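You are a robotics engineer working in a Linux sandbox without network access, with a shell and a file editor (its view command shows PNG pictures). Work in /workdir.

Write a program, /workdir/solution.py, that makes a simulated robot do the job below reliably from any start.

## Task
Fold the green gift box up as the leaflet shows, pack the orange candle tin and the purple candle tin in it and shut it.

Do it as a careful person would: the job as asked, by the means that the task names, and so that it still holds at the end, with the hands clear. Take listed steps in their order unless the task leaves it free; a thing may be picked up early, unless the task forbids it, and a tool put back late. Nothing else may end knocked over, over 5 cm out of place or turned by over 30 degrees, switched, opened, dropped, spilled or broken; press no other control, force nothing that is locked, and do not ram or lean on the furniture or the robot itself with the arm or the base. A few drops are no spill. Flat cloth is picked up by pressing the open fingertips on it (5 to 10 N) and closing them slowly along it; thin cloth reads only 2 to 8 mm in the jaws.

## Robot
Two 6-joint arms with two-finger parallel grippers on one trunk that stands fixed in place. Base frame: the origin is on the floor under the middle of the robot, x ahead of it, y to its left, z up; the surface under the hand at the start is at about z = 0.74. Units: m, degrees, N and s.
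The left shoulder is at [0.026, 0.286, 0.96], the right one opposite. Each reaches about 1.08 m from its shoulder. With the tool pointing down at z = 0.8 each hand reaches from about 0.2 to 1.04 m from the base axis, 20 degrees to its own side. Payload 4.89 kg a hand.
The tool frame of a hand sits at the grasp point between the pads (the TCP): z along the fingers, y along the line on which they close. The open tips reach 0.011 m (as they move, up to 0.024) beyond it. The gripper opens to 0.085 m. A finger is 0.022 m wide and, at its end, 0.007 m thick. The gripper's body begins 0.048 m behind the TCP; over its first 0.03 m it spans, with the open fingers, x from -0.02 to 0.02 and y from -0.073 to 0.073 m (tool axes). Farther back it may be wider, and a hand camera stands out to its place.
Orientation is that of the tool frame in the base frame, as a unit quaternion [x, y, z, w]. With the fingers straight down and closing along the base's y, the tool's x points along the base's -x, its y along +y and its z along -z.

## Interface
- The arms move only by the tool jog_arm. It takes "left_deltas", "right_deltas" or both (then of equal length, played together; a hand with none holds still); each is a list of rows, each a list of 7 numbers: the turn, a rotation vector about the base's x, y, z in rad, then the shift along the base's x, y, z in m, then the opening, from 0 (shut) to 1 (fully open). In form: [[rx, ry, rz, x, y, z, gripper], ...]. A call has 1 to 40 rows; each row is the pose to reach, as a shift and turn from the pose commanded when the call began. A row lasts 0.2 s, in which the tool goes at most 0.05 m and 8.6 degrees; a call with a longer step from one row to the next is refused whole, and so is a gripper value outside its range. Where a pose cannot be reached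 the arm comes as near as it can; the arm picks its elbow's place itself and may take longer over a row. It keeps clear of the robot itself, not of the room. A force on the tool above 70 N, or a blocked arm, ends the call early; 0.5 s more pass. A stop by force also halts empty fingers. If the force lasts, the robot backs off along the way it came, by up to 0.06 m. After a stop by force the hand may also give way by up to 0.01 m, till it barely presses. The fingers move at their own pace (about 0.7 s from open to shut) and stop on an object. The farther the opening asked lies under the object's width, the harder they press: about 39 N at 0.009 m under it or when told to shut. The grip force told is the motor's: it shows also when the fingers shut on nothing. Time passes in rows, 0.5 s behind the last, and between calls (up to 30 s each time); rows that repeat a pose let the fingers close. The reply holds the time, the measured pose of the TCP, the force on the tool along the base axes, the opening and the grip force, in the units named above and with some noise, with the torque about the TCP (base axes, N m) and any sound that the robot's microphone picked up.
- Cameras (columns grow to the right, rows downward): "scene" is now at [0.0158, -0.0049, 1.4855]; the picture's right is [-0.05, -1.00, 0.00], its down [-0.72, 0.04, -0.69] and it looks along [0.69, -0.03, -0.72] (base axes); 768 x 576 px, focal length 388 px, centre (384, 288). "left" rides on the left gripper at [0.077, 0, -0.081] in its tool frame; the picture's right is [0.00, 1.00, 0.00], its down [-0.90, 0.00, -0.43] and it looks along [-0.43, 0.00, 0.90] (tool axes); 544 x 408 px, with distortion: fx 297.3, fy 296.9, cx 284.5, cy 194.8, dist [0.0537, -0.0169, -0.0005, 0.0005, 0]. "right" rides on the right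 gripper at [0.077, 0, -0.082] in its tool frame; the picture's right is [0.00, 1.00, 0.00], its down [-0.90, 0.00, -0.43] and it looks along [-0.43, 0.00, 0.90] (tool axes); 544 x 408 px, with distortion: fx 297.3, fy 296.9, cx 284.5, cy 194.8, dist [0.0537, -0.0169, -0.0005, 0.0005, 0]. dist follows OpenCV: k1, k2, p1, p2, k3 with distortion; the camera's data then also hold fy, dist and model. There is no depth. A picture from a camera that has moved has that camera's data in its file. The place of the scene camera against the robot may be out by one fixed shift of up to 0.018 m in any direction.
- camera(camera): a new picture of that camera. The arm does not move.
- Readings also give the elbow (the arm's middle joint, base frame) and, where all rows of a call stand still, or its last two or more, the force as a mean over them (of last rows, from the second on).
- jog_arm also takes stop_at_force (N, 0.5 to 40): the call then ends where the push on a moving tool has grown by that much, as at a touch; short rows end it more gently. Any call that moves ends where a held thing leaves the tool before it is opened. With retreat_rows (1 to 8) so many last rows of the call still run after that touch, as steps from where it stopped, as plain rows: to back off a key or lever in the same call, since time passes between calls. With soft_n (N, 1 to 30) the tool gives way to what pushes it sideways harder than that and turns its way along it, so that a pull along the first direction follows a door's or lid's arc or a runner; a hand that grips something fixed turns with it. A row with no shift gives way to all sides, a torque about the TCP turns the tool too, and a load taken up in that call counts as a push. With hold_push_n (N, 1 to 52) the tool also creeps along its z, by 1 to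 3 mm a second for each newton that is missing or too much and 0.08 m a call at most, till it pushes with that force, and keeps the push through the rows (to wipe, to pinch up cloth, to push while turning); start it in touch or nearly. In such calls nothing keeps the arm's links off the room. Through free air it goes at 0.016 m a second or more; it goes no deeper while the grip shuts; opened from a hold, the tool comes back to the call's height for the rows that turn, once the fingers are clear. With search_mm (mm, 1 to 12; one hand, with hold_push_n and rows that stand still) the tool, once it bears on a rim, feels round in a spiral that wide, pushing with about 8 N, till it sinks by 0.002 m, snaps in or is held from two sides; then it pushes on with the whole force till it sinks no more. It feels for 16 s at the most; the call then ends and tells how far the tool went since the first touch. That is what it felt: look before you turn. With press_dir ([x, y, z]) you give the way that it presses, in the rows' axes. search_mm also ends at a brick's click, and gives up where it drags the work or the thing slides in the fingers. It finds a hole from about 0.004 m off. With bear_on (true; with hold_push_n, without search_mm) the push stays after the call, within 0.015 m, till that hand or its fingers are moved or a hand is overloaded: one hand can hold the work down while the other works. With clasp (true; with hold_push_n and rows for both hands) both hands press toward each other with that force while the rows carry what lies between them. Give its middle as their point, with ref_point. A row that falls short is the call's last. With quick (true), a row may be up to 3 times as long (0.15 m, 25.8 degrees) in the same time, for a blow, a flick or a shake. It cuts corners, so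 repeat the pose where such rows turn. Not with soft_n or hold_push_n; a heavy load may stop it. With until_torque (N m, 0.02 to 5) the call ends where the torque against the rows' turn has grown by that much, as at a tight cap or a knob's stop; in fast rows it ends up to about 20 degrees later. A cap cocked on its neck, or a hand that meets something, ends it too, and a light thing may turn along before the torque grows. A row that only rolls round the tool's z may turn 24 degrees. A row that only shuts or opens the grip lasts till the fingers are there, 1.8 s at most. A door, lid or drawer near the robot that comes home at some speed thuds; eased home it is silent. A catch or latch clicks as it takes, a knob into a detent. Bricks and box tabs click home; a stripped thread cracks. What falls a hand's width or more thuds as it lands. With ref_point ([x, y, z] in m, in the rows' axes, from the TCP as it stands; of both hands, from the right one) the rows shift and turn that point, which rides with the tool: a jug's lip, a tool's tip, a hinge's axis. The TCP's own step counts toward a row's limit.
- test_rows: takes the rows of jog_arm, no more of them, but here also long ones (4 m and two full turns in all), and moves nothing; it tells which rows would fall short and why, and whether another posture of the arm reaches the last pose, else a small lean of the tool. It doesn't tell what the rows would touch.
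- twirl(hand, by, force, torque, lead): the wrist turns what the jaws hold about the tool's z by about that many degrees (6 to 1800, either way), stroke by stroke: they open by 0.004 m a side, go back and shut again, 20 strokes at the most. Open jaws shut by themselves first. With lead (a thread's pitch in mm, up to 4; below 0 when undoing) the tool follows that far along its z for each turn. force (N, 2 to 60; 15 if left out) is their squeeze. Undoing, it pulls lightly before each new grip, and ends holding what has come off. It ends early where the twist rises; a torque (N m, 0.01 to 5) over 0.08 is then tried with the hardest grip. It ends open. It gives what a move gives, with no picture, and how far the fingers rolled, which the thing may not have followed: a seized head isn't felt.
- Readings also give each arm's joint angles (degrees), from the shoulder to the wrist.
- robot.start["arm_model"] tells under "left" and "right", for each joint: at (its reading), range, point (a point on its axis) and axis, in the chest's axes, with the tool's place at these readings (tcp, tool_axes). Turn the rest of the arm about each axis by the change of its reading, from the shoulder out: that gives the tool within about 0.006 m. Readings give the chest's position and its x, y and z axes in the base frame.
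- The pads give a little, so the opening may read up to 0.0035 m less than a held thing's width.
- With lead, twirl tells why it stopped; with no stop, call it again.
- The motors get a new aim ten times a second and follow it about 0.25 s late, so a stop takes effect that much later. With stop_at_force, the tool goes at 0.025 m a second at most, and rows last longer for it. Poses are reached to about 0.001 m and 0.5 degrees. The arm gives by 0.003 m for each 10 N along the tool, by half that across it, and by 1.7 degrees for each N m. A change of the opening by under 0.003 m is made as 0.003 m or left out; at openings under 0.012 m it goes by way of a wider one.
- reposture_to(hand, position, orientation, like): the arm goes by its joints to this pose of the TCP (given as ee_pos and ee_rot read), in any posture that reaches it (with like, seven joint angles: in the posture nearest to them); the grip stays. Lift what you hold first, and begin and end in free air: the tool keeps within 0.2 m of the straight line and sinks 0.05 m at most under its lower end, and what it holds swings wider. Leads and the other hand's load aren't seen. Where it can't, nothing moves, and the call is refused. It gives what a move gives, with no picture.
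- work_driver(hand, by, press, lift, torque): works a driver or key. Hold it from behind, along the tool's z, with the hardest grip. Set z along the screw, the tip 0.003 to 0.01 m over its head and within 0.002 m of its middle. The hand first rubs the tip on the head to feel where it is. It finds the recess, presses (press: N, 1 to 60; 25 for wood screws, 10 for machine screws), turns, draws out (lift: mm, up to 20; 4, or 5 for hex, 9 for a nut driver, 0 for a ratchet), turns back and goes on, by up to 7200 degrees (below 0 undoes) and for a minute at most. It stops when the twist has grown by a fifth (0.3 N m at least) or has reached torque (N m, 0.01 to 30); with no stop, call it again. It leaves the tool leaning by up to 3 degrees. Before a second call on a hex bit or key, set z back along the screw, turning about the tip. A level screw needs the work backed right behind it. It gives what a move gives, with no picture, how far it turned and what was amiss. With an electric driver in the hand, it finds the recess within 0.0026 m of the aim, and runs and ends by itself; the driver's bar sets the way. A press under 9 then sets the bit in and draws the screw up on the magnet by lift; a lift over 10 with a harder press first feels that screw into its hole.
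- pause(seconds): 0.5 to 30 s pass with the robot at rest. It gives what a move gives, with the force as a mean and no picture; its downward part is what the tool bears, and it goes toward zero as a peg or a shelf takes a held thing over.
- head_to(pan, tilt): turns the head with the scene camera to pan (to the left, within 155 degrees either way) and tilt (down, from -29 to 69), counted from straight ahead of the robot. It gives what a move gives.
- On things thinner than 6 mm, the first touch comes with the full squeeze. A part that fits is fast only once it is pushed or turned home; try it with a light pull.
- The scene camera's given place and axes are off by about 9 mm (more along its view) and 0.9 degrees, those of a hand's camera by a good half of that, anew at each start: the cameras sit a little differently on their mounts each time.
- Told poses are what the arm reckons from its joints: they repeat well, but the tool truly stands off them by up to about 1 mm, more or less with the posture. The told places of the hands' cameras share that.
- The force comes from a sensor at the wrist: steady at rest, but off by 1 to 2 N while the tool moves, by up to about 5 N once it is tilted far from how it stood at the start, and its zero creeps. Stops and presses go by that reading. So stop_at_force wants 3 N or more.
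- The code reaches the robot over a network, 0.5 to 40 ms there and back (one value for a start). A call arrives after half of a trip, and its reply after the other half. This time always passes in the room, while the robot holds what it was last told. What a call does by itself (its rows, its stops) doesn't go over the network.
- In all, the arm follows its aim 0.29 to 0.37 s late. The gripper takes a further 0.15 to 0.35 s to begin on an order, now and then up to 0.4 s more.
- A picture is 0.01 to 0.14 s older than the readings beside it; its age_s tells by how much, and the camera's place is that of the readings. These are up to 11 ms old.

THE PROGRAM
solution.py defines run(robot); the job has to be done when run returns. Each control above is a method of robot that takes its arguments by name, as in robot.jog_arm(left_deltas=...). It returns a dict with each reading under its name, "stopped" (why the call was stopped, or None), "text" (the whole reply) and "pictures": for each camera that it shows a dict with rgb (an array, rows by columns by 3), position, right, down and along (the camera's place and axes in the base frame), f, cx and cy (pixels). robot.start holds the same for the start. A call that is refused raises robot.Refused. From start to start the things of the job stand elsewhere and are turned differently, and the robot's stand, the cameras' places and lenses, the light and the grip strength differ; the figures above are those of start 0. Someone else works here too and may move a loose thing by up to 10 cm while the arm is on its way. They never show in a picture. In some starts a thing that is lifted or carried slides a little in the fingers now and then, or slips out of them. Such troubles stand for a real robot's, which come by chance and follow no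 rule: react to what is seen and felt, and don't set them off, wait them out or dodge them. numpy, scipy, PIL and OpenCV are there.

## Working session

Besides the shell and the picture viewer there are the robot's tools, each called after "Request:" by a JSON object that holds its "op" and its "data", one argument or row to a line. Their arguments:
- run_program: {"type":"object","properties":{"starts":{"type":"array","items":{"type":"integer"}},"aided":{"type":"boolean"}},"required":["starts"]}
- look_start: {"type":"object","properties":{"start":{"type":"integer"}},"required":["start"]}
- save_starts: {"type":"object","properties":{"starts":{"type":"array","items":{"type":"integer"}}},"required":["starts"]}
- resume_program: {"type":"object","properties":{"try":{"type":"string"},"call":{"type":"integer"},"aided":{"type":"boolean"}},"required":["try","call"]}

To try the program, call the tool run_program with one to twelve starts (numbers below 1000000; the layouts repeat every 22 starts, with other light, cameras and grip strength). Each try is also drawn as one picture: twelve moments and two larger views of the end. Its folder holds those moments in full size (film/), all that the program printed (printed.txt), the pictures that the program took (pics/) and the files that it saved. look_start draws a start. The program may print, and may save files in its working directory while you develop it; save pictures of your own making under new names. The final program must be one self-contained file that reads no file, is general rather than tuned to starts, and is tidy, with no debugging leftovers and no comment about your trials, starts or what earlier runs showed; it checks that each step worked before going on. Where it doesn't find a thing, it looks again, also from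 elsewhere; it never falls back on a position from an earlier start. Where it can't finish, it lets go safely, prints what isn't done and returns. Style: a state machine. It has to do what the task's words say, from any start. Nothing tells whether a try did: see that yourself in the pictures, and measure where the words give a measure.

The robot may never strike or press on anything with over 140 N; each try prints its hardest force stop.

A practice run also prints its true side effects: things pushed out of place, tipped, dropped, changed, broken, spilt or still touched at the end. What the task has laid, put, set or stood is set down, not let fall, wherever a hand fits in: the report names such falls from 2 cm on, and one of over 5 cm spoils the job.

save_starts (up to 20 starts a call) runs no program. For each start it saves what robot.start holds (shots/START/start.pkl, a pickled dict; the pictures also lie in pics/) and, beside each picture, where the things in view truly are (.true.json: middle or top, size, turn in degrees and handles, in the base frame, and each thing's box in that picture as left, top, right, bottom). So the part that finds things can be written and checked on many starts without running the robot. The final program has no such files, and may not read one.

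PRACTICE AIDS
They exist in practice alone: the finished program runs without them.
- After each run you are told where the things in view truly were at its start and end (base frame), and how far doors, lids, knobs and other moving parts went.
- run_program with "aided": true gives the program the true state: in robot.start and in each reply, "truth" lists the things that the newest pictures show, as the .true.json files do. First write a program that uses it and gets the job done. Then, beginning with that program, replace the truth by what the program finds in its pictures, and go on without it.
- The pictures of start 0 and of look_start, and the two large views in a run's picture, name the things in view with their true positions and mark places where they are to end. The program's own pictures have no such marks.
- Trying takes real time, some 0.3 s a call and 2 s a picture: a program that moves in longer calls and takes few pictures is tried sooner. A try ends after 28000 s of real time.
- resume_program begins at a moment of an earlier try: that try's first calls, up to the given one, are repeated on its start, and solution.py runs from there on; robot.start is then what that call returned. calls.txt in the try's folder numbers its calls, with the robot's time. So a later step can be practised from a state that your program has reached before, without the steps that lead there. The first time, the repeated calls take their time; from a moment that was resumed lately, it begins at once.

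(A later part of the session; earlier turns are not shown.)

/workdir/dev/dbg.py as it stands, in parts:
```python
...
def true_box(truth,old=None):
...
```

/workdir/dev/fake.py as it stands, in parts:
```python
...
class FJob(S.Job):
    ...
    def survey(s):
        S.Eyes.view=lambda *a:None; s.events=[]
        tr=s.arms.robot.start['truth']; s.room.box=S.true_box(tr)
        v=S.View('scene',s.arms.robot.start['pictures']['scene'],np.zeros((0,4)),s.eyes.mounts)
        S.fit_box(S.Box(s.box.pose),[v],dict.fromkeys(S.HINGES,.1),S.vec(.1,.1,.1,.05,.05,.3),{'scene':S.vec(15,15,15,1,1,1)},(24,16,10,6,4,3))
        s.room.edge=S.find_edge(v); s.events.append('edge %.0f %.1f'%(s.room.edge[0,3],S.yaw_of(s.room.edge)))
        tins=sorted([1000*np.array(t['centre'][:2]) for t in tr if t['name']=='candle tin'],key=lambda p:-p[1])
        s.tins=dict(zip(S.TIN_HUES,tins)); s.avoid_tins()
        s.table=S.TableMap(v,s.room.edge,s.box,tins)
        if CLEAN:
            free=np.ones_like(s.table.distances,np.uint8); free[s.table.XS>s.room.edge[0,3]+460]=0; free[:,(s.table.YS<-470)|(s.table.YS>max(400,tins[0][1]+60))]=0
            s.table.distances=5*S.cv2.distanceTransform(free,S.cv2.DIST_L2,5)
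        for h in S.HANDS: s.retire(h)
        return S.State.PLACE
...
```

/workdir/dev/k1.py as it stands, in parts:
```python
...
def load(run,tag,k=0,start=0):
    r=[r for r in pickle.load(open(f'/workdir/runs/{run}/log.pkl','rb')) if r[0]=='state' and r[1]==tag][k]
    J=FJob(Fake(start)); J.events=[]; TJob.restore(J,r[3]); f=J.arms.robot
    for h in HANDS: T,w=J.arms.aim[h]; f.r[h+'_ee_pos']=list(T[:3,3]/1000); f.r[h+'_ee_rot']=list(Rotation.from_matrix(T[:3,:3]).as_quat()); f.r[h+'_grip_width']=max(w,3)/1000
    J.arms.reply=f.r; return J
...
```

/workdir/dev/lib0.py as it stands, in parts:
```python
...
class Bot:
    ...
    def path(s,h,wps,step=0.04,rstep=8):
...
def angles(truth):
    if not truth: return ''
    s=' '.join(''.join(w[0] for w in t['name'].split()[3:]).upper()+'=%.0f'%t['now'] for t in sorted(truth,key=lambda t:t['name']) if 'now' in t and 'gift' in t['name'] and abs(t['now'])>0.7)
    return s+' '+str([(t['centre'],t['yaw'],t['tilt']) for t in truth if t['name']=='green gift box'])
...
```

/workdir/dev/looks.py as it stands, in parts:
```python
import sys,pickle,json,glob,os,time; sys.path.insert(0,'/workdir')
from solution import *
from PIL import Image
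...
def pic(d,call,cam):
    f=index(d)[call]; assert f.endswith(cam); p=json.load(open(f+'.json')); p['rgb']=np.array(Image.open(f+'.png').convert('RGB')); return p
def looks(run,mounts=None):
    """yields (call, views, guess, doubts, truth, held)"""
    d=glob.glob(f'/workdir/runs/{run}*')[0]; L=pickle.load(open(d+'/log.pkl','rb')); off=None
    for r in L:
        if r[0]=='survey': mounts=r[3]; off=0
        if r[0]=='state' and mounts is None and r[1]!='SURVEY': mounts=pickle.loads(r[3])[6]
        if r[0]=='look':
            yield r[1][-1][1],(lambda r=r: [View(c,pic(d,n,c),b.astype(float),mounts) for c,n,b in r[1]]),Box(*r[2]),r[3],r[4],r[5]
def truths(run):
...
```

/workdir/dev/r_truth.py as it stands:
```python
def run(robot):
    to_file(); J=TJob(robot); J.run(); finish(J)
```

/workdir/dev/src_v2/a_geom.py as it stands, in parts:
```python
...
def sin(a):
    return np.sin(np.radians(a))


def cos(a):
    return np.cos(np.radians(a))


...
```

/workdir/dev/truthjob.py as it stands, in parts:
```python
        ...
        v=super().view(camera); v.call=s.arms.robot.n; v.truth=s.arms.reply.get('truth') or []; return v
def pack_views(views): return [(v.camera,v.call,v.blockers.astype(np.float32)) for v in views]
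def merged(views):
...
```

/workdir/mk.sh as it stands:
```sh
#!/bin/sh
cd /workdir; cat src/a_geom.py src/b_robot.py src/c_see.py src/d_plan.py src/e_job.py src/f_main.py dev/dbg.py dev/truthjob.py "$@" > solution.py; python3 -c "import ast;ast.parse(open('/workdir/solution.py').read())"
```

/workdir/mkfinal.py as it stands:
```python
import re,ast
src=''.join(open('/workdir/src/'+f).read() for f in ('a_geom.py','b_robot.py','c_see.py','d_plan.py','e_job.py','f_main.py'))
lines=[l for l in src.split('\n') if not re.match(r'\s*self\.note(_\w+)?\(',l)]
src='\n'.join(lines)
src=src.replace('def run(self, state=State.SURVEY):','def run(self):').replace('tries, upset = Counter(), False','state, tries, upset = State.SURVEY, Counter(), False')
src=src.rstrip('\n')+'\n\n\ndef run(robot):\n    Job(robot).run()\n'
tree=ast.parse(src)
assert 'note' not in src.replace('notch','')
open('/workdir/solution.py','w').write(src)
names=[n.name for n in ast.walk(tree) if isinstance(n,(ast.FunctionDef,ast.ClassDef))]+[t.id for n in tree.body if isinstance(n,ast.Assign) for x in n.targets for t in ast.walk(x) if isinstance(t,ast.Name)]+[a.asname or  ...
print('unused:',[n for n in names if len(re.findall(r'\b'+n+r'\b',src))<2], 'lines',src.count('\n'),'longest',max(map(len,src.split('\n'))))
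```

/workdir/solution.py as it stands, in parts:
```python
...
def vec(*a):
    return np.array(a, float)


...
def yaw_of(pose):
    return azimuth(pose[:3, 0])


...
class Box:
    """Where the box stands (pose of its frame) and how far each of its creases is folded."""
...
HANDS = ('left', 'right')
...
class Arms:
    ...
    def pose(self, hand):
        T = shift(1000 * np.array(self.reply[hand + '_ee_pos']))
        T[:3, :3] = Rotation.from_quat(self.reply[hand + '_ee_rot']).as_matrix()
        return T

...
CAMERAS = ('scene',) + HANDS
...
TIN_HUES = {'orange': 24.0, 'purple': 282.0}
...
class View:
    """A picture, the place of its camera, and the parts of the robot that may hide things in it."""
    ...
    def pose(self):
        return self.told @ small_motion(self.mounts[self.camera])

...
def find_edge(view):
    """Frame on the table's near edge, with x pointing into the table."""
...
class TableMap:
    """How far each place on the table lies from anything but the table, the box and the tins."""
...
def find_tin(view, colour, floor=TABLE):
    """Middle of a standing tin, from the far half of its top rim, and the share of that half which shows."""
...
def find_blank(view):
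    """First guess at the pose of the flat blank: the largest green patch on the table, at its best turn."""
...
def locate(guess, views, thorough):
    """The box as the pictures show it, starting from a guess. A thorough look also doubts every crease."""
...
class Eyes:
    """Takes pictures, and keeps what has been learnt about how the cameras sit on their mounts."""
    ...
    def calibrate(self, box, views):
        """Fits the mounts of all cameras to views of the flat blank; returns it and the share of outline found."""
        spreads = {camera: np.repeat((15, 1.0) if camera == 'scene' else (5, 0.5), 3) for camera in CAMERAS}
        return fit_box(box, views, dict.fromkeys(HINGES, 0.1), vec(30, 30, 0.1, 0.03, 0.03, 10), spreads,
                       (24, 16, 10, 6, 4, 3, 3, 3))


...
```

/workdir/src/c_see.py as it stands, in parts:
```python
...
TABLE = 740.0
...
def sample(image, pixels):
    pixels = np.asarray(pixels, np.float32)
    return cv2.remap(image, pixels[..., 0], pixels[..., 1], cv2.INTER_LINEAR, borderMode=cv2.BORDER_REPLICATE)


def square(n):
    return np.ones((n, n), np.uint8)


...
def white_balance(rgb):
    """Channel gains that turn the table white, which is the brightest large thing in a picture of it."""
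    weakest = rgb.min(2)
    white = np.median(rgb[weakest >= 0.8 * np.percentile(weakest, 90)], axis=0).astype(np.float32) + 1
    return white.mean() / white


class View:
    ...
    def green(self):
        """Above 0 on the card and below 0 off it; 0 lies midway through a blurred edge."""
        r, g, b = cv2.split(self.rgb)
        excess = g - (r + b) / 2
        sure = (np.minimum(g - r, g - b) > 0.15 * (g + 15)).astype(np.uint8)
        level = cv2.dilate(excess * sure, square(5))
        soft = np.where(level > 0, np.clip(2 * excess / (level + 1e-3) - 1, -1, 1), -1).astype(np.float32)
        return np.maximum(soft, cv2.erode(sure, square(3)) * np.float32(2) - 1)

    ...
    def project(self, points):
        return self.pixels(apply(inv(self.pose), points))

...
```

```bash
cd /workdir && python3 - <<'EOF'
p='dev/truthjob.py'; s=open(p).read()
s=s.replace("def pack_views(views)","Eyes=DEyes\ndef pack_views(views)")
open(p,'w').write(s)
p='dev/fake.py'; s=open(p).read()
s=s.replace("S.View('scene',s.arms.robot.start['pictures']['scene'],np.zeros((0,4))","S.View('scene',s.arms.robot.start['pictures']['scene'],S.white_balance(s.arms.robot.start['pictures']['scene']['rgb']),np.zeros((0,4))")
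open(p,'w').write(s)
p='dev/looks.py'; s=open(p).read()
s=s.replace("def looks(run,mounts=None):","def gains(d,cam):\n    return white_balance(np.array(Image.open(sorted(glob.glob(d+'/pics/*_'+cam+'.png'))[1]).convert('RGB')))\ndef looks(run,mounts=None):")
s=s.replace("View(c,pic(d,n,c),b.astype(float),mounts)","View(c,pic(d,n,c),gains(d,c),b.astype(float),mounts)")
open(p,'w').write(s)
EOF
./mk.sh dev/r_truth.py && cp solution.py dev/devsol.py && cp dev/final_v2.py solution.py && sed -i 's/^from solution import \*/from devsol import */' dev/looks.py && cat > dev/deg.py <<'EOF'
"""degraded cameras: survey, looks and tins"""
from looks import *
np.set_printoptions(precision=1,suppress=True)
rng=np.random.default_rng(0)
def degrade(p,kind):
    im=p['rgb'].astype(np.float32)
    for k in kind.split('+'):
        if k=='red': im=im*(1.22,0.97,0.85)
        if k=='blue': im=im*(0.75,0.95,1.25)
        if k=='green': im=im*(0.85,1.15,0.85)
        if k=='magenta': im=im*(1.15,0.85,1.15)
        if k=='dim': im=im*0.4
        if k=='bright': im=im*1.55
        if k=='blur': im=cv2.GaussianBlur(im.astype(np.float32),(0,0),1.6)
        if k=='noise': im=im+rng.normal(0,8,im.shape)
        if k=='haze': im=im*0.65+65
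        if k=='grey': im=0.55*im+0.45*im.mean(2,keepdims=True)
    return {**p,'rgb':np.clip(im,0,255).astype(np.uint8)}
def test(run,kind,cams):
    d=glob.glob(f'/workdir/runs/{run}*')[0]; L=pickle.load(open(d+'/log.pkl','rb')); G={}; mounts={c:np.zeros(6) for c in CAMERAS}
    def V(c,n,b):
        p=pic(d,n,c); p=degrade(p,kind) if c in cams else p
        if c not in G: G[c]=white_balance(p['rgb'])
        return View(c,p,G[c],b.astype(float),mounts)
    out=[]; bad=[]; errs=[]; tins=[0,0]; terr=[]; aerr=[]
    for r in L:
        if r[0]=='survey':
            views=[V(*x) for x in r[1]]; scene=views[-1]; E=Eyes.__new__(Eyes); E.mounts=mounts
            b0=find_blank(scene)
            if b0 is None: return 'no blank'
            box,found=E.calibrate(find_blank(views[0]) or b0,views)
            edge=find_edge(scene); ts={c:max((find_tin(v,c) for v in views),key=lambda s:s[1]) for c in TIN_HUES}
            tm=TableMap(scene,edge,box,[t[0] for t in ts.values() if t[0] is not None]) if edge is not None else None
            out.append('found %.2f d %s edge %s tins %s free %s'%(found,box.pose[:2,3]-r[2][:2,3],None if edge is None else vec(edge[0,3],yaw_of(edge)),[t[1] for t in ts.values()],tm and int((tm.distances>30).sum())))
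        if r[0]=='look' and r[4]:
            views=[V(*x) for x in r[1]]; guess=Box(*r[2]); tb=true_box(r[4],guess)
            try: b=locate(guess,views,r[3])
            except Trouble as e: bad.append((r[1][0][1],'lost')); continue
            errs.append(np.linalg.norm(b.pose[:2,3]-tb.pose[:2,3]))
            da={h:round(b.angles[h]-tb.angles[h]) for h in tb.seen if abs(b.angles[h]-tb.angles[h])>9}
            if errs[-1]>3 or da: bad.append((r[1][0][1],round(errs[-1]),da))
            tt=[1000*np.array(t['centre'][:2]) for t in r[4] if t['name']=='candle tin']
            for c in TIN_HUES:
                pl,sh=max((find_tin(v,c) for v in views),key=lambda s:s[1]); tins[1]+=1
                if sh>0.7 and tt: tins[0]+=1; terr.append(min(np.linalg.norm(pl-t) for t in tt))
    return ' '.join(out)+' | err med %.1f max %.1f tins %s terr %s'%(np.median(errs),max(errs),tins,np.percentile(terr or [0],[50,95,100]))+' '+str(bad)[:330]
if __name__=='__main__':
    run=sys.argv[1]
    for spec in sys.argv[2:]:
        kind,cams=spec.split(':'); t=time.time(); print(run,spec,test(run,kind,{'a':CAMERAS,'h':HANDS,'s':('scene',),'r':('right',),'l':('left',)}[cams]),flush=True)
EOF
cd dev; (OMP_NUM_THREADS=1 python3 deg.py 063_start440 none:a red:a blue:a green:a magenta:a dim:a > /tmp/d1.txt 2>&1 &  OMP_NUM_THREADS=1 python3 deg.py 063_start440 bright:a blur:a noise:a haze:a grey:a dim+noise:a > /tmp/d2.txt 2>&1; wait); cat /tmp/d1.txt /tmp/d2.txt
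```

```text
063_start440 none:a found 0.99 d [0. 0.] edge [575.8  -0. ] tins [1.0, 1.0] free 48639 | err med 1.3 max 2.4 tins [63, 76] terr [  3.4   9.9 104.8] []
063_start440 red:a found 0.99 d [-0. -0.] edge [575.7  -0. ] tins [1.0, 1.0] free 48609 | err med 1.3 max 2.5 tins [63, 76] terr [  3.2   9.9 104.8] []
063_start440 blue:a found 0.99 d [ 0. -0.] edge [575.8  -0. ] tins [1.0, 1.0] free 48645 | err med 1.3 max 2.4 tins [63, 76] terr [  3.4   9.9 104.8] []
063_start440 green:a found 0.99 d [0. 0.] edge [576.   -0.1] tins [1.0, 1.0] free 48580 | err med 1.3 max 2.4 tins [63, 76] terr [  3.5   9.9 103.5] []
063_start440 magenta:a found 0.99 d [-0. -0.] edge [575.7  -0. ] tins [1.0, 1.0] free 48612 | err med 1.3 max 2.4 tins [64, 76] terr [  3.4   9.9 104.8] []
063_start440 dim:a found 0.95 d [ 0. -0.] edge [575.9  -0.1] tins [1.0, 1.0] free 48607 | err med 1.4 max 2.4 tins [62, 76] terr [3.  8.9 9.1] [(358, 1, {'wingR': 13}), (382, 2, {'wingR': 14})]
063_start440 bright:a found 0.99 d [0. 0.] edge [574.9   0. ] tins [1.0, 1.0] free 49926 | err med 1.2 max 2.5 tins [66, 76] terr [  3.3  11.2 117.5] []
063_start440 blur:a found 0.97 d [0.1 0. ] edge [577.9  -0.2] tins [1.0, 1.0] free 49785 | err med 1.6 max 2.4 tins [66, 76] terr [  7.6  12.2 104. ] []
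063_start440 noise:a found 0.95 d [-0.  -0.2] edge [575.1  -0.2] tins [1.0, 1.0] free 48747 | err med 1.5 max 3.2 tins [64, 76] terr [  2.9   9.6 100.9] [(268, 3, {}), (320, 3, {})]
063_start440 haze:a no blank
063_start440 grey:a no blank
063_start440 dim+noise:a found 0.56 d [-1.3 -3.3] edge [570.1  -0.9] tins [1.0, 1.0] free 46737 | err med 2.3 max 59.2 tins [51, 58] terr [ 5.5 11.4 13.1] [(49, 3, {}), (54, 'lost'), (63, 4, {}), (67, 5, {}), (82, 4, {'frontearL': 120, 'front': 22}), (98, 4, {'tuck': 120, 'front': 36, 'lid': 119, 'wingR': 50}), (109, 9, {}), (120, 'lost'), (135, 2, {'backearR': 45}), (156, 59, {}), (208, 1, {'lid': 28}), (248, 2, {'lid': 28}), (258, 'lost'), (268, 3, {'outerR': 26, 'lid': 27}), (2
```

```bash
cd /workdir/dev && cat > sat.py <<'EOF'
from looks import *
np.set_printoptions(precision=2,suppress=True,linewidth=160)
rows={c:[] for c in CAMERAS}; fails=[]
for d in sorted(glob.glob('/workdir/shots/*')):
    S=pickle.load(open(d+'/start.pkl','rb')); n=os.path.basename(d)
    for c in CAMERAS:
        p=S['pictures'][c]; g=white_balance(p['rgb']); v=View(c,p,g,np.zeros((0,4)),{c:np.zeros(6)})
        if c!='scene' and (p['rgb'].min(2)>130).mean()<0.15: continue
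        r,gg,b=cv2.split(v.rgb); s=np.minimum(gg-r,gg-b)/(gg+15)
        m=cv2.erode((s>0.08).astype(np.uint8)*(gg>40),square(9))>0
        hsv=cv2.cvtColor(v.rgb/np.float32(255),cv2.COLOR_RGB2HSV); row=[np.median(s[m]) if m.sum()>1000 else np.nan]
        for col in TIN_HUES:
            pl,sh=find_tin(v,col)
            if sh>0.7:
                px=v.project(np.array([(pl[0]+18*cos(a),pl[1]+18*sin(a),TABLE+22) for a in range(0,360,15)]))
                q=sample(hsv,px[None])[0]; row+=[np.median(q[:,0]),np.median(q[:,1])]
            else: row+=[np.nan]*2
        rows[c].append(row)
        if c=='scene' and find_edge(v) is None: fails.append((n,'edge'))
for c in CAMERAS:
    A=np.array(rows[c]); print(c,'card, orange hue sat, purple hue sat',np.isfinite(A).sum(0)); print(np.nanpercentile(A,[0,5,50,95,100],axis=0))
print(fails)
EOF
python3 sat.py; cat > /tmp/t.py <<'EOF'
import sys; sys.path.insert(0,'/workdir/dev')
from looks import *
for call,vs,guess,th,tr,held in looks('063_start440'):
    tt=[1000*np.array(t['centre']) for t in tr if t['name']=='candle tin']
    views=vs()
    for c in TIN_HUES:
        (pl,sh),cam=max(((find_tin(v,c),v.camera) for v in views),key=lambda s:s[0][1])
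        if sh>0.7 and tt and min(np.linalg.norm(pl-t[:2]) for t in tt)>15: print(call,c,cam,pl,tt)
EOF
python3 /tmp/t.py
```

```text
scene card, orange hue sat, purple hue sat [100  99  99  98  98]
[[  0.2   22.38   0.7  274.83   0.41]
 [  0.2   25.09   0.73 275.97   0.44]
 [  0.21  26.2    0.76 278.57   0.49]
 [  0.24  27.2    0.8  285.68   0.52]
 [  0.26  27.92   0.82 290.96   0.53]]
left card, orange hue sat, purple hue sat [82 77 77  2  2]
[[  0.19  25.93   0.72 274.36   0.51]
 [  0.19  26.31   0.76 274.41   0.51]
 [  0.2   26.97   0.81 274.83   0.51]
 [  0.2   27.52   0.86 275.25   0.51]
 [  0.2   27.78   0.88 275.3    0.51]]
right card, orange hue sat, purple hue sat [92  0  0 90 90]
[[  0.19    nan    nan 273.66   0.38]
 [  0.19    nan    nan 273.93   0.48]
 [  0.19    nan    nan 274.92   0.54]
 [  0.2     nan    nan 276.45   0.58]
 [  0.2     nan    nan 279.77   0.61]]
[]
308 purple scene [759.8 -40. ] [array([673.,  41., 754.]), array([657., -19., 864.])]
numpy/lib/_nanfunctions_impl.py:1617: RuntimeWarning: All-NaN slice encountered
  return fnb._ureduce(a,
```

```bash
cd /workdir/dev && sed -i 's/> 0.15 \* (g + 15))/> 0.12 * (g + 20))/' devsol.py && (OMP_NUM_THREADS=1 python3 deg.py 063_start440 none:a dim:a noise:a dim+noise:r > /tmp/d1.txt 2>&1 &  (OMP_NUM_THREADS=1 python3 deg.py 061_start5 none:a noise:a; OMP_NUM_THREADS=1 python3 deg.py 061_start16 none:a dim:a) > /tmp/d2.txt 2>&1; wait); cat /tmp/d1.txt /tmp/d2.txt; sed -i 's/> 0.12 \* (g + 20))/> 0.15 * (g + 15))/' devsol.py;  (OMP_NUM_THREADS=1 python3 deg.py 063_start440 dim+noise:r > /tmp/d1.txt 2>&1 &  (OMP_NUM_THREADS=1 python3 deg.py 061_start5 none:a noise:a; OMP_NUM_THREADS=1 python3 deg.py 061_start16 none:a dim:a) > /tmp/d2.txt 2>&1; wait); echo OLD; cat /tmp/d1.txt /tmp/d2.txt
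```

```text
063_start440 none:a found 0.99 d [0. 0.] edge [575.8  -0. ] tins [1.0, 1.0] free 48624 | err med 1.3 max 2.4 tins [63, 76] terr [  3.4   9.9 104.8] []
063_start440 dim:a found 0.99 d [-0.  0.] edge [575.8  -0.1] tins [1.0, 1.0] free 48607 | err med 1.4 max 2.4 tins [62, 76] terr [3.1 8.8 9. ] [(382, 2, {'wingR': 15})]
063_start440 noise:a found 0.95 d [-0.  -0.2] edge [575.2  -0.2] tins [1.0, 1.0] free 48641 | err med 1.5 max 3.5 tins [64, 76] terr [  3.    9.6 100.8] [(320, 4, {}), (362, 3, {})]
063_start440 dim+noise:r found 0.87 d [0.3 0. ] edge [576.2  -0.2] tins [1.0, 1.0] free 48589 | err med 1.4 max 3.2 tins [63, 76] terr [  2.4  10.5 105.2] [(320, 3, {'front': 9}), (337, 3, {'outerL': 32})]
061_start5 none:a found 0.99 d [0. 0.] edge [627.3  -0.2] tins [1.0, 1.0] free 47490 | err med 1.2 max 2.7 tins [61, 70] terr [  3.9  11.7 116.5] []
061_start5 noise:a found 0.95 d [-0.2 -0.1] edge [626.3  -0.2] tins [1.0, 1.0] free 47557 | err med 1.3 max 3.5 tins [60, 70] terr [  3.1  10.8 119.7] [(239, 3, {}), (267, 3, {}), (281, 3, {}), (302, 3, {}), (344, 3, {'wingR': 23}), (367, 4, {})]
061_start16 none:a found 0.99 d [-0.  0.] edge [576.4  -0.3] tins [1.0, 1.0] free 46892 | err med 1.2 max 2.5 tins [69, 78] terr [  3.   11.9 112.8] []
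061_start16 dim:a found 0.99 d [ 0.1 -0. ] edge [576.4  -0.3] tins [1.0, 1.0] free 46856 | err med 1.2 max 2.7 tins [68, 78] terr [ 3.  10.4 11.4] [(372, 3, {'wingR': 35})]
OLD
063_start440 dim+noise:r found 0.86 d [0.2 0.1] edge [576.2  -0.2] tins [1.0, 1.0] free 48589 | err med 1.7 max 2.8 tins [63, 76] terr [  2.3  10.5 105.1] [(316, 2, {'outerL': 32})]
061_start5 none:a found 0.99 d [0. 0.] edge [627.3  -0.2] tins [1.0, 1.0] free 47489 | err med 1.2 max 2.7 tins [61, 70] terr [  3.9  11.6 116.5] []
061_start5 noise:a found 0.95 d [-0.1 -0.1] edge [626.2  -0.2] tins [1.0, 1.0] free 47556 | err med 1.3 max 3.4 tins [60, 70] terr [  3.   10.8 119.7] [(239, 3, {}), (267, 3, {}), (302, 3, {}), (344, 3, {}), (367, 3, {})]
061_start16 none:a found 0.99 d [-0.  0.] edge [576.4  -0.3] tins [1.0, 1.0] free 46892 | err med 1.3 max 2.5 tins [69, 78] terr [  3.   11.9 112.8] []
061_start16 dim:a found 0.95 d [-0.  0.] edge [576.4  -0.3] tins [1.0, 1.0] free 46842 | err med 1.3 max 2.8 tins [68, 78] terr [ 3.  10.4 11.4] [(348, 3, {'wingR': 14}), (372, 3, {'wingR': 35})]
```

```bash
cd /workdir && grep -n "0.15 \* (g + 15)" src/c_see.py && python3 mkfinal.py && cp solution.py dev/final_v3.py && cat > /tmp/t.py <<'EOF'
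import sys,json,glob; sys.path.insert(0,'/workdir')
from solution import *
from PIL import Image
d='/workdir/runs/069_start890/pics/'; mounts={c:np.zeros(6) for c in CAMERAS}; G={}; views=[]
for n in '005_scene 008_left 010_left 013_left 015_left 018_left 020_right 023_right 025_right 028_right 030_right'.split():
    c=n[4:]; p=json.load(open(d+n+'.json')); p['rgb']=np.array(Image.open(d+n+'.png').convert('RGB'))
    G.setdefault(c,white_balance(p['rgb'])); views.append(View(c,p,G[c],np.zeros((0,4)),mounts))
E=Eyes.__new__(Eyes); E.mounts=mounts
box,found=E.calibrate(find_blank(views[1]),views[1:]+views[:1]); print(found,box.pose[:2,3],G)
for c in TIN_HUES: print(c,[(v.camera,np.round(find_tin(v,c)[0]).tolist()) for v in views if find_tin(v,c)[1]>0.7])
EOF
python3 /tmp/t.py
```

```text
57:        sure = (np.minimum(g - r, g - b) > 0.15 * (g + 15)).astype(np.uint8)
unused: [] lines 1751 longest 139
0.929289170078154 [750.17910932 -38.0078861 ] {'scene': array([0.9114114, 0.9967159, 1.1117216], dtype=float32), 'left': array([0.9221659, 1.0036833, 1.0878243], dtype=float32), 'right': array([0.809009 , 1.0251142, 1.2683616], dtype=float32)}
orange [('scene', [918.0, 157.0]), ('left', [921.0, 156.0]), ('left', [920.0, 157.0]), ('left', [920.0, 157.0]), ('left', [918.0, 159.0]), ('right', [916.0, 152.0]), ('right', [918.0, 154.0]), ('right', [919.0, 156.0]), ('right', [918.0, 154.0]), ('right', [919.0, 154.0])]
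purple [('scene', [762.0, -329.0]), ('left', [766.0, -328.0]), ('left', [766.0, -328.0]), ('left', [766.0, -328.0]), ('left', [764.0, -323.0]), ('right', [764.0, -329.0]), ('right', [765.0, -328.0]), ('right', [763.0, -329.0])]
```

Request:
{"op": "run_program", "data": {
  "starts": [890,1337,1338,1339,1340,1341]
}}

```text
start 890: the program ran to its end; ended at 812 s after 386 calls; force stops 0; side effects: none; picture: runs/073_start890/film.png
truly, at the start (base frame, m): green gift box middle [0.75, -0.037, 0.741], turned -88.0 degrees; candle tin middle [0.921, 0.158, 0.751], turned 178.0 degrees; green gift box inside top [0.754, -0.037, 0.743], turned -88.0 degrees; candle tin middle [0.765, -0.329, 0.751], turned -92.0 degrees; green gift box left front ear middle [0.661, 0.069, 0.741], turned to -0.0 degrees (shut 90.0, open 0.0); green gift box right front ear middle [0.667, -0.149, 0.741], turned to -0.0 degrees (shut 90.0, open 0.0); green gift box left inner wall middle [0.744, 0.158, 0.741], turned to 0.0 degrees (shut 90.0, open 0.0); green gift box right inner wall middle [0.756, -0.232, 0.741], turned to 0.0 degrees (shut 90.0, open 0.0); green gift box left wall top middle [0.745, 0.121, 0.741], turned to 0.0 degrees (shut 90.0, open 0.0); green gift box right wall top middle [0.755, -0.196, 0.741], turned to 0.0 degrees (shut 90.0, open 0.0); green gift box left outer wall middle [0.746, 0.085, 0.741], turned to -0.0 degrees (shut 90.0, open 0.0); green gift box right outer wall middle [0.754, -0.159, 0.741], turned to -0.0 degrees (shut 90.0, open 0.0); green gift box front wall middle [0.663, -0.04, 0.741], turned to 0.0 degrees (shut 90.0, open 0.0); green gift box right back ear middle [0.84, -0.143, 0.741], turned to 0.0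 degrees (shut 90.0, open 0.0); green gift box left back ear middle [0.833, 0.074, 0.741], turned to 0.0 degrees (shut 90.0, open 0.0)
truly, at the end (base frame, m): green gift box right wall top middle [0.663, -0.087, 0.809], turned to 89.7 degrees (shut 90.0, open 0.0); green gift box left wall top middle [0.666, 0.084, 0.808], turned to 93.2 degrees (shut 90.0, open 0.0); green gift box right outer wall middle [0.663, -0.09, 0.775], turned to 89.6 degrees (shut 90.0, open 0.0); green gift box left outer wall middle [0.666, 0.087, 0.775], turned to 89.6 degrees (shut 90.0, open 0.0); green gift box right lid wing middle [0.665, -0.078, 0.781], turned to 91.3 degrees (shut 90.0, open 0.0); green gift box right inner wall middle [0.663, -0.083, 0.776], turned to 89.6 degrees (shut 90.0, open 0.0); green gift box left lid wing middle [0.667, 0.075, 0.781], turned to 90.7 degrees (shut 90.0, open 0.0); green gift box left inner wall middle [0.665, 0.08, 0.775], turned to 86.2 degrees (shut 90.0, open 0.0)
truly, parts that move: green gift box left front ear turns from 90 (shut) to 0 (open) degrees: -0 at the start, -22 to 139.5 on the way, 89.5 at the end; green gift box right front ear turns from 90 (shut) to 0 (open) degrees: -0 at the start, -22 to 139.9 on the way, 89.5 at the end; green gift box left inner wall turns from 90 (shut) to 0 (open) degrees: 0 at the start, -1.2 to 109.5 on the way, 86.2 at the end; green gift box right inner wall turns from 90 (shut) to 0 (open) degrees: 0 at the start, -1.3 to 107.8 on the way, 89.6 at the end; green gift box left wall top turns from 90 (shut) to 0 (open) degrees: 0 at the start, -1.1 to 99.4 on the way, 93.2 at the end; green gift box right wall top turns from 90 (shut) to 0 (open) degrees: 0 at the start, -1.2 to 98.1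 on the way, 89.7 at the end; green gift box left outer wall turns from 90 (shut) to 0 (open) degrees: -0 at the start, -0.7 to 90.4 on the way, 89.6 at the end; green gift box right outer wall turns from 90 (shut) to 0 (open) degrees: -0 at the start, -1 to 90.2 on the way, 89.6 at the end
The box is folded, packed and shut.

start 1337: the program ran to its end; ended at 784 s after 377 calls; force stops 0; side effects: none; picture: runs/073_start1337/film.png
truly, at the start (base frame, m): green gift box middle [0.744, -0.087, 0.741], turned -118.0 degrees; candle tin middle [0.748, 0.312, 0.751], turned 143.0 degrees; green gift box inside top [0.748, -0.089, 0.743], turned -118.0 degrees; candle tin middle [0.883, -0.348, 0.751], turned -15.0 degrees; green gift box right inner wall middle [0.654, -0.26, 0.741], turned to 0.0 degrees (shut 90.0, open 0.0); green gift box right wall top middle [0.671, -0.228, 0.741], turned to 0.0 degrees (shut 90.0, open 0.0); green gift box right outer wall middle [0.688, -0.195, 0.741], turned to -0.0 degrees (shut 90.0, open 0.0); green gift box right front ear middle [0.618, -0.143, 0.741], turned to -0.0 degrees (shut 90.0, open 0.0); green gift box right back ear middle [0.77, -0.223, 0.741], turned to 0.0 degrees (shut 90.0, open 0.0); green gift box left front ear middle [0.718, 0.049, 0.741], turned to -0.0 degrees (shut 90.0, open 0.0); green gift box right lid wing middle [0.851, -0.257, 0.741], turned to 0.0 degrees (shut 90.0, open 0.0); green gift box front wall middle [0.667, -0.047, 0.741], turned to 0.0 degrees (shut 90.0, open 0.0); green gift box back wall middle [0.822, -0.128, 0.741], turned to -0.0 degrees (shut 90.0, open 0.0); green gift box left inner wall middle [0.835, 0.086, 0.741], turned to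 0.0 degrees (shut 90.0, open 0.0); green gift box left wall top middle [0.818, 0.054, 0.741], turned to 0.0 degrees (shut 90.0, open 0.0); green gift box left outer wall middle [0.801, 0.021, 0.741], turned to -0.0 degrees (shut 90.0, open 0.0)
truly, at the end (base frame, m): green gift box left wall top middle [0.668, 0.085, 0.809], turned to 89.4 degrees (shut 90.0, open 0.0); green gift box right wall top middle [0.668, -0.085, 0.809], turned to 90.1 degrees (shut 90.0, open 0.0); green gift box left outer wall middle [0.668, 0.089, 0.775], turned to 89.6 degrees (shut 90.0, open 0.0); green gift box right outer wall middle [0.668, -0.088, 0.775], turned to 89.6 degrees (shut 90.0, open 0.0); green gift box left lid wing middle [0.669, 0.077, 0.781], turned to 89.8 degrees (shut 90.0, open 0.0); green gift box left inner wall middle [0.668, 0.082, 0.776], turned to 89.9 degrees (shut 90.0, open 0.0); green gift box right lid wing middle [0.669, -0.077, 0.781], turned to 90.8 degrees (shut 90.0, open 0.0); green gift box right inner wall middle [0.668, -0.081, 0.776], turned to 89.3 degrees (shut 90.0, open 0.0)
truly, parts that move: green gift box right inner wall turns from 90 (shut) to 0 (open) degrees: 0 at the start, -1.1 to 99.8 on the way, 89.3 at the end; green gift box right wall top turns from 90 (shut) to 0 (open) degrees: 0 at the start, -1 to 97.6 on the way, 90.1 at the end; green gift box right outer wall turns from 90 (shut) to 0 (open) degrees: -0 at the start, -0.4 to 90.3 on the way, 89.6 at the end; green gift box right front ear turns from 90 (shut) to 0 (open) degrees: -0 at the start, -21.7 to 139.1 on the way, 89.5 at the end; green gift box right back ear turns from 90 (shut) to 0 (open) degrees: 0 at the start, -0.5 to 146.3 on the way,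 89.5 at the end; green gift box left front ear turns from 90 (shut) to 0 (open) degrees: -0 at the start, -21.7 to 140.2 on the way, 89.5 at the end; green gift box right lid wing turns from 90 (shut) to 0 (open) degrees: 0 at the start, -1.5 to 152.1 on the way, 90.8 at the end; green gift box front wall turns from 90 (shut) to 0 (open) degrees: 0 at the start, 0 to 145.9 on the way, 89.3 at the end
The box is folded, packed and shut.

start 1338: the program ran to its end; ended at 820 s after 394 calls; force stops 0; side effects: none; picture: runs/073_start1338/film.png
truly, at the start (base frame, m): green gift box middle [0.74, 0.087, 0.741], turned -88.0 degrees; candle tin middle [0.872, 0.237, 0.751], turned -117.0 degrees; green gift box inside top [0.744, 0.087, 0.743], turned -88.0 degrees; candle tin middle [0.713, -0.228, 0.751], turned -175.0 degrees; green gift box left inner wall middle [0.734, 0.282, 0.741], turned to 0.0 degrees (shut 90.0, open 0.0); green gift box left front ear middle [0.65, 0.193, 0.741], turned to -0.0 degrees (shut 90.0, open 0.0); green gift box left wall top middle [0.735, 0.246, 0.741], turned to 0.0 degrees (shut 90.0, open 0.0); green gift box left outer wall middle [0.736, 0.209, 0.741], turned to -0.0 degrees (shut 90.0, open 0.0); green gift box right front ear middle [0.657, -0.025, 0.741], turned to -0.0 degrees (shut 90.0, open 0.0); green gift box right inner wall middle [0.746, -0.108, 0.741], turned to 0.0 degrees (shut 90.0, open 0.0); green gift box left back ear middle [0.822, 0.199, 0.741], turned to 0.0 degrees (shut 90.0, open 0.0); green gift box front wall middle [0.653, 0.084, 0.741], turned to 0.0 degrees (shut 90.0, open 0.0); green gift box right wall top middle [0.745, -0.072, 0.741], turned to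 0.0 degrees (shut 90.0, open 0.0); green gift box right outer wall middle [0.744, -0.035, 0.741], turned to -0.0 degrees (shut 90.0, open 0.0); green gift box back wall middle [0.827, 0.09, 0.741], turned to -0.0 degrees (shut 90.0, open 0.0); green gift box left lid wing middle [0.91, 0.194, 0.741], turned to 0.0 degrees (shut 90.0, open 0.0)
truly, at the end (base frame, m): green gift box right wall top middle [0.667, -0.087, 0.809], turned to 88.0 degrees (shut 90.0, open 0.0); green gift box left wall top middle [0.663, 0.084, 0.808], turned to 90.9 degrees (shut 90.0, open 0.0); green gift box right outer wall middle [0.667, -0.09, 0.775], turned to 89.6 degrees (shut 90.0, open 0.0); green gift box left outer wall middle [0.663, 0.087, 0.775], turned to 89.6 degrees (shut 90.0, open 0.0); green gift box right lid wing middle [0.668, -0.079, 0.781], turned to 89.9 degrees (shut 90.0, open 0.0); green gift box right inner wall middle [0.667, -0.083, 0.776], turned to 91.4 degrees (shut 90.0, open 0.0); green gift box left lid wing middle [0.664, 0.075, 0.781], turned to 90.6 degrees (shut 90.0, open 0.0); green gift box left inner wall middle [0.663, 0.08, 0.775], turned to 88.5 degrees (shut 90.0, open 0.0); dome nut middle [0.675, -0.605, 0.758], turned -90.0 degrees
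truly, parts that move: green gift box left inner wall turns from 90 (shut) to 0 (open) degrees: 0 at the start, -1.2 to 109.2 on the way, 88.5 at the end; green gift box left front ear turns from 90 (shut) to 0 (open) degrees: -0 at the start, -22.9 to 141 on the way, 89.5 at the end; green gift box left wall top turns from 90 (shut) to 0 (open) degrees: 0 at the start, -1.1 to 99.2 on the way, 90.9 at the end; green gift box left outer wall turns from 90 (shut) to 0 (open) degrees: -0 at the start, -0.7 to 90.3 on the way, 89.6 at the end; green gift box right front ear turns from 90 (shut) to 0 (open) degrees: -0 at the start, -22.9 to 139.9 on the way, 89.5 at the end; green gift box right inner wall turns from 90 (shut) to 0 (open) degrees: 0 at the start, -1.1 to 107.7 on the way, 91.4 at the end; green gift box left back ear turns from 90 (shut) to 0 (open) degrees: 0 at the start, -0.1 to 144.5 on the way, 89.5 at the end; green gift box front wall turns from 90 (shut) to 0 (open) degrees: 0 at the start, 0 to 146.4 on the way, 89.3 at the end
The box is folded, packed and shut.

start 1339: the program ran to its end; ended at 815 s after 402 calls; force stops 0; side effects: none; picture: runs/073_start1339/film.png
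truly, at the start (base frame, m): green gift box middle [0.773, -0.051, 0.741], turned -57.0 degrees; candle tin middle [0.73, 0.323, 0.751], turned -141.0 degrees; green gift box inside top [0.776, -0.049, 0.743], turned -57.0 degrees; candle tin middle [0.736, -0.313, 0.751], turned -127.0 degrees; green gift box right front ear middle [0.759, -0.189, 0.741], turned to -0.0 degrees (shut 90.0, open 0.0); green gift box front wall middle [0.699, -0.098, 0.741], turned to 0.0 degrees (shut 90.0, open 0.0); green gift box left front ear middle [0.642, -0.006, 0.741], turned to -0.0 degrees (shut 90.0, open 0.0); green gift box right outer wall middle [0.838, -0.154, 0.741], turned to -0.0 degrees (shut 90.0, open 0.0); green gift box right wall top middle [0.858, -0.185, 0.741], turned to 0.0 degrees (shut 90.0, open 0.0); green gift box right inner wall middle [0.878, -0.216, 0.741], turned to 0.0 degrees (shut 90.0, open 0.0); green gift box left inner wall middle [0.668, 0.113, 0.741], turned to 0.0 degrees (shut 90.0, open 0.0); green gift box left wall top middle [0.687, 0.083, 0.741], turned to 0.0 degrees (shut 90.0, open 0.0); green gift box left outer wall middle [0.707, 0.052, 0.741], turned to -0.0 degrees (shut 90.0, open 0.0); green gift box right back ear middle [0.904, -0.097, 0.741], turned to 0.0 degrees (shut 90.0, open 0.0); green gift box back wall middle [0.847, -0.004, 0.741], turned to -0.0 degrees (shut 90.0, open 0.0)
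truly, at the end (base frame, m): green gift box left wall top middle [0.709, 0.085, 0.808], turned to 91.0 degrees (shut 90.0, open 0.0); green gift box right wall top middle [0.712, -0.085, 0.808], turned to 90.4 degrees (shut 90.0, open 0.0); green gift box left outer wall middle [0.709, 0.088, 0.775], turned to 89.6 degrees (shut 90.0, open 0.0); green gift box right outer wall middle [0.712, -0.089, 0.775], turned to 89.6 degrees (shut 90.0, open 0.0); green gift box left lid wing middle [0.711, 0.077, 0.781], turned to 90.7 degrees (shut 90.0, open 0.0); green gift box right lid wing middle [0.714, -0.077, 0.781], turned to 90.8 degrees (shut 90.0, open 0.0); green gift box left inner wall middle [0.709, 0.081, 0.775], turned to 88.4 degrees (shut 90.0, open 0.0); green gift box right inner wall middle [0.712, -0.081, 0.776], turned to 89.0 degrees (shut 90.0, open 0.0)
truly, parts that move: green gift box right front ear turns from 90 (shut) to 0 (open) degrees: -0 at the start, -20.8 to 139.6 on the way, 89.5 at the end; green gift box front wall turns from 90 (shut) to 0 (open) degrees: 0 at the start, 0 to 145.7 on the way, 89.3 at the end; green gift box left front ear turns from 90 (shut) to 0 (open) degrees: -0 at the start, -20.8 to 141.3 on the way, 89.5 at the end; green gift box right outer wall turns from 90 (shut) to 0 (open) degrees: -0 at the start, -0.6 to 90.4 on the way, 89.6 at the end; green gift box right wall top turns from 90 (shut) to 0 (open) degrees: 0 at the start, -1 to 97.2 on the way, 90.4 at the end; green gift box right inner wall turns from 90 (shut) to 0 (open) degrees: 0 at the start, -1.1 to 99.7 on the way, 89 at the end; green gift box left inner wall turns from 90 (shut) to 0 (open) degrees: 0 at the start, -1.2 to 109.7 on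 the way, 88.4 at the end; green gift box left wall top turns from 90 (shut) to 0 (open) degrees: 0 at the start, -1.1 to 99.1 on the way, 91 at the end
The box is folded, packed and shut.

start 1340: the program ran to its end; ended at 873 s after 413 calls; force stops 0; side effects: none; picture: runs/073_start1340/film.png
truly, at the start (base frame, m): green gift box middle [0.782, -0.012, 0.741], turned -49.0 degrees; candle tin middle [0.751, 0.232, 0.751], turned -158.0 degrees; green gift box inside top [0.785, -0.009, 0.743], turned -49.0 degrees; candle tin middle [0.675, -0.253, 0.751], turned 156.0 degrees; green gift box left inner wall middle [0.653, 0.135, 0.741], turned to 0.0 degrees (shut 90.0, open 0.0); green gift box left wall top middle [0.677, 0.108, 0.741], turned to 0.0 degrees (shut 90.0, open 0.0); green gift box left back ear middle [0.775, 0.127, 0.741], turned to 0.0 degrees (shut 90.0, open 0.0); green gift box left outer wall middle [0.701, 0.08, 0.741], turned to -0.0 degrees (shut 90.0, open 0.0); green gift box left lid wing middle [0.845, 0.179, 0.741], turned to 0.0 degrees (shut 90.0, open 0.0); green gift box left front ear middle [0.645, 0.014, 0.741], turned to -0.0 degrees (shut 90.0, open 0.0); green gift box front wall middle [0.716, -0.069, 0.741], turned to 0.0 degrees (shut 90.0, open 0.0); green gift box back wall middle [0.848, 0.046, 0.741], turned to -0.0 degrees (shut 90.0, open 0.0); green gift box right front ear middle [0.788, -0.15, 0.741], turned to -0.0 degrees (shut 90.0, open 0.0); green gift box lid middle [0.912, 0.102, 0.741], turned to -0.0 degrees (shut 90.0, open 0.0)
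truly, at the end (base frame, m): green gift box left wall top middle [0.672, 0.088, 0.808], turned to 91.7 degrees (shut 90.0, open 0.0); green gift box right wall top middle [0.67, -0.083, 0.808], turned to 92.4 degrees (shut 90.0, open 0.0); green gift box left outer wall middle [0.672, 0.091, 0.775], turned to 89.6 degrees (shut 90.0, open 0.0); green gift box right outer wall middle [0.67, -0.086, 0.775], turned to 89.6 degrees (shut 90.0, open 0.0); dome nut middle [0.675, -0.555, 0.758], turned -90.0 degrees; green gift box left lid wing middle [0.673, 0.079, 0.781], turned to 90.1 degrees (shut 90.0, open 0.0); green gift box left inner wall middle [0.672, 0.084, 0.775], turned to 87.6 degrees (shut 90.0, open 0.0); green gift box right lid wing middle [0.671, -0.074, 0.781], turned to 90.4 degrees (shut 90.0, open 0.0); green gift box right inner wall middle [0.67, -0.079, 0.775], turned to 87.0 degrees (shut 90.0, open 0.0); new cartridge middle [0.773, -0.535, 0.774], turned -90.0 degrees
truly, parts that move: green gift box left inner wall turns from 90 (shut) to 0 (open) degrees: 0 at the start, -1.2 to 109 on the way, 87.6 at the end; green gift box left wall top turns from 90 (shut) to 0 (open) degrees: 0 at the start, -1.1 to 99.5 on the way, 91.7 at the end; green gift box left back ear turns from 90 (shut) to 0 (open) degrees: 0 at the start, -0.8 to 147.9 on the way, 89.5 at the end; green gift box left outer wall turns from 90 (shut) to 0 (open) degrees: -0 at the start, -0.7 to 90.3 on the way, 89.6 at the end; green gift box left lid wing turns from 90 (shut) to 0 (open) degrees: 0 at the start, -1.5 to 150.9 on the way, 90.1 at the end; green gift box left front ear turns from 90 (shut) to 0 (open) degrees: -0 at the start, -21.2 to 139.6 on the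 way, 89.5 at the end; green gift box front wall turns from 90 (shut) to 0 (open) degrees: 0 at the start, 0 to 145.7 on the way, 89.3 at the end; green gift box back wall turns from 90 (shut) to 0 (open) degrees: -0 at the start, -0.1 to 134.7 on the way, 91.1 at the end
The box is folded, packed and shut.

start 1341: the program ran to its end; ended at 818 s after 389 calls; force stops 0; side effects: none; picture: runs/073_start1341/film.png
truly, at the start (base frame, m): green gift box middle [0.778, 0.124, 0.741], turned -136.0 degrees; candle tin middle [0.802, 0.416, 0.751], turned -93.0 degrees; green gift box inside top [0.781, 0.121, 0.743], turned -136.0 degrees; candle tin middle [0.748, -0.229, 0.751], turned 133.0 degrees; green gift box right inner wall middle [0.639, -0.013, 0.741], turned to 0.0 degrees (shut 90.0, open 0.0); green gift box right wall top middle [0.664, 0.012, 0.741], turned to 0.0 degrees (shut 90.0, open 0.0); green gift box right back ear middle [0.76, -0.014, 0.741], turned to 0.0 degrees (shut 90.0, open 0.0); green gift box right outer wall middle [0.691, 0.038, 0.741], turned to -0.0 degrees (shut 90.0, open 0.0); green gift box right lid wing middle [0.826, -0.072, 0.741], turned to 0.0 degrees (shut 90.0, open 0.0); green gift box front wall middle [0.717, 0.186, 0.741], turned to 0.0 degrees (shut 90.0, open 0.0); green gift box right front ear middle [0.64, 0.109, 0.741], turned to -0.0 degrees (shut 90.0, open 0.0); green gift box left front ear middle [0.796, 0.261, 0.741], turned to -0.0 degrees (shut 90.0, open 0.0); green gift box back wall middle [0.839, 0.061, 0.741], turned to -0.0 degrees (shut 90.0, open 0.0); green gift box lid middle [0.899, -0.001, 0.741], turned to -0.0 degrees (shut 90.0, open 0.0); green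 gift box left outer wall middle [0.865, 0.209, 0.741], turned to -0.0 degrees (shut 90.0, open 0.0); green gift box tuck flap middle [0.957, -0.059, 0.741], turned to -0.0 degrees (shut 90.0, open 0.0)
truly, at the end (base frame, m): green gift box right wall top middle [0.669, -0.089, 0.808], turned to 91.0 degrees (shut 90.0, open 0.0); green gift box left wall top middle [0.664, 0.082, 0.809], turned to 87.8 degrees (shut 90.0, open 0.0); green gift box right outer wall middle [0.67, -0.092, 0.775], turned to 89.6 degrees (shut 90.0, open 0.0); green gift box right lid wing middle [0.671, -0.081, 0.781], turned to 89.5 degrees (shut 90.0, open 0.0); green gift box right inner wall middle [0.669, -0.085, 0.775], turned to 88.4 degrees (shut 90.0, open 0.0); green gift box left outer wall middle [0.664, 0.085, 0.775], turned to 89.6 degrees (shut 90.0, open 0.0); dome nut middle [0.675, -0.555, 0.758], turned -90.0 degrees; green gift box left inner wall middle [0.665, 0.078, 0.776], turned to 91.6 degrees (shut 90.0, open 0.0); new cartridge middle [0.773, -0.535, 0.774], turned -90.0 degrees
truly, parts that move: green gift box right inner wall turns from 90 (shut) to 0 (open) degrees: 0 at the start, -1 to 108.7 on the way, 88.4 at the end; green gift box right wall top turns from 90 (shut) to 0 (open) degrees: 0 at the start, -0.9 to 98.5 on the way, 91 at the end; green gift box right back ear turns from 90 (shut) to 0 (open) degrees: 0 at the start, -0.8 to 146.5 on the way, 89.5 at the end; green gift box right outer wall turns from 90 (shut) to 0 (open) degrees: -0 at the start, -0.3 to 90.2 on the way, 89.6 at the end; green gift box right lid wing turns from 90 (shut) to 0 (open) degrees: 0 at the start, -1.5 to 149.9 on the way, 89.5 at the end; green gift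 box front wall turns from 90 (shut) to 0 (open) degrees: 0 at the start, 0 to 145.7 on the way, 89.3 at the end; green gift box right front ear turns from 90 (shut) to 0 (open) degrees: -0 at the start, -21 to 141.2 on the way, 89.5 at the end; green gift box left front ear turns from 90 (shut) to 0 (open) degrees: -0 at the start, -21 to 139.2 on the way, 89.5 at the end
The box is folded, packed and shut.
```

View /workdir/runs/073_start1340/film.png

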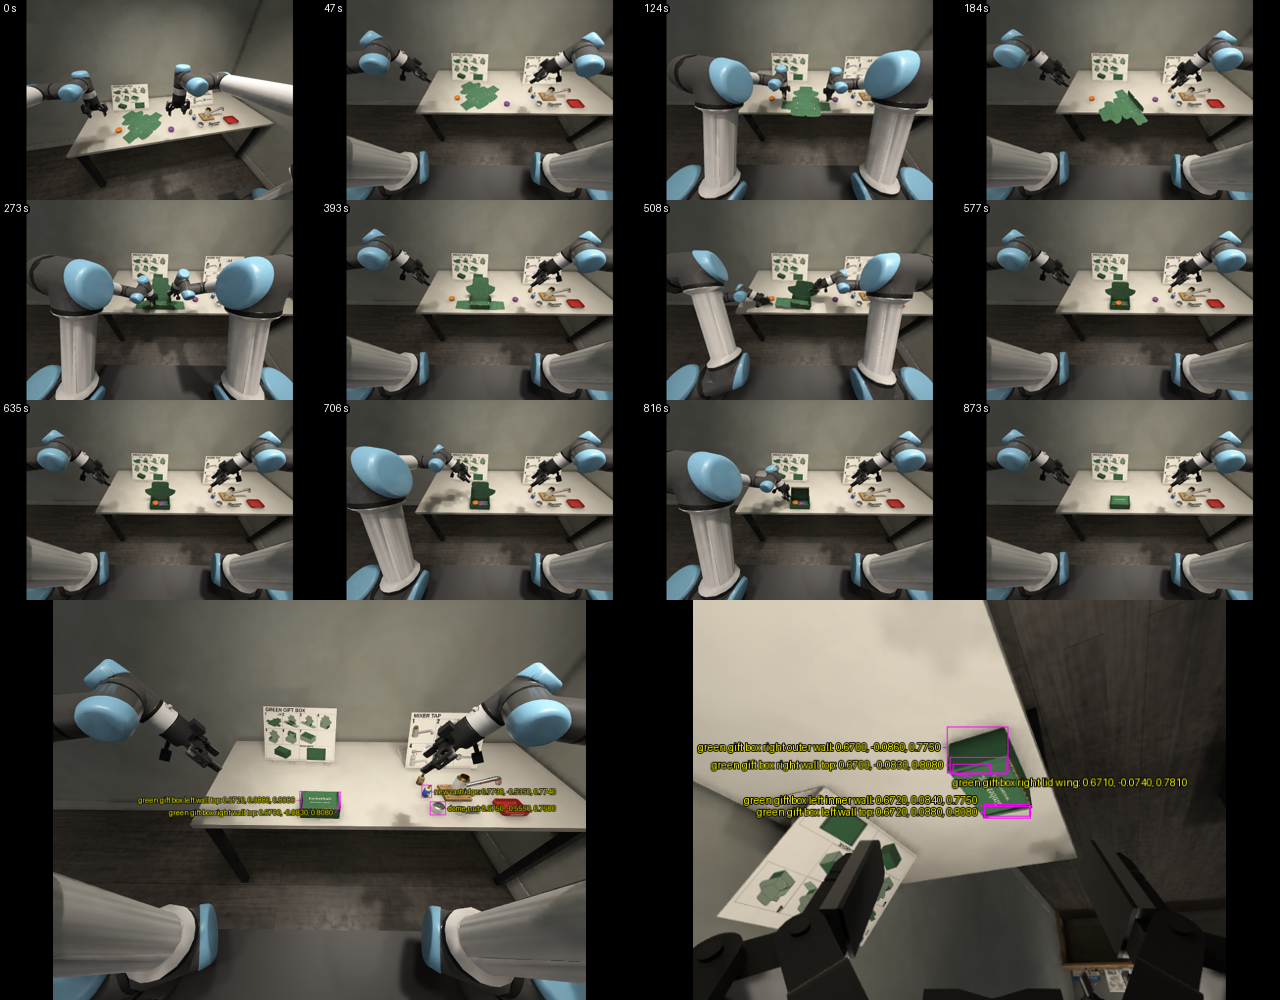

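```bash
cd /workdir && ls runs/073_start1340/film; ls runs/073_start1340/pics | grep png | tail -22 | tr '\n' ' '; cat runs/073_*/printed.txt
```

```text
00_0s.png
01_47s.png
02_124s.png
03_184s.png
04_273s.png
05_393s.png
06_508s.png
07_577s.png
08_635s.png
09_706s.png
10_816s.png
11_873s.png
374_right.png 376_scene.png 377_left.png 378_right.png 398_scene.png 399_left.png 400_right.png 402_scene.png 403_left.png 404_right.png 408_scene.png 409_left.png 410_right.png 422_scene.png 423_left.png 424_right.png 426_scene.png 427_left.png 428_right.png 445_scene.png 446_left.png 447_right.png The box is folded, packed and shut.
The box is folded, packed and shut.
The box is folded, packed and shut.
The box is folded, packed and shut.
The box is folded, packed and shut.
The box is folded, packed and shut.
```

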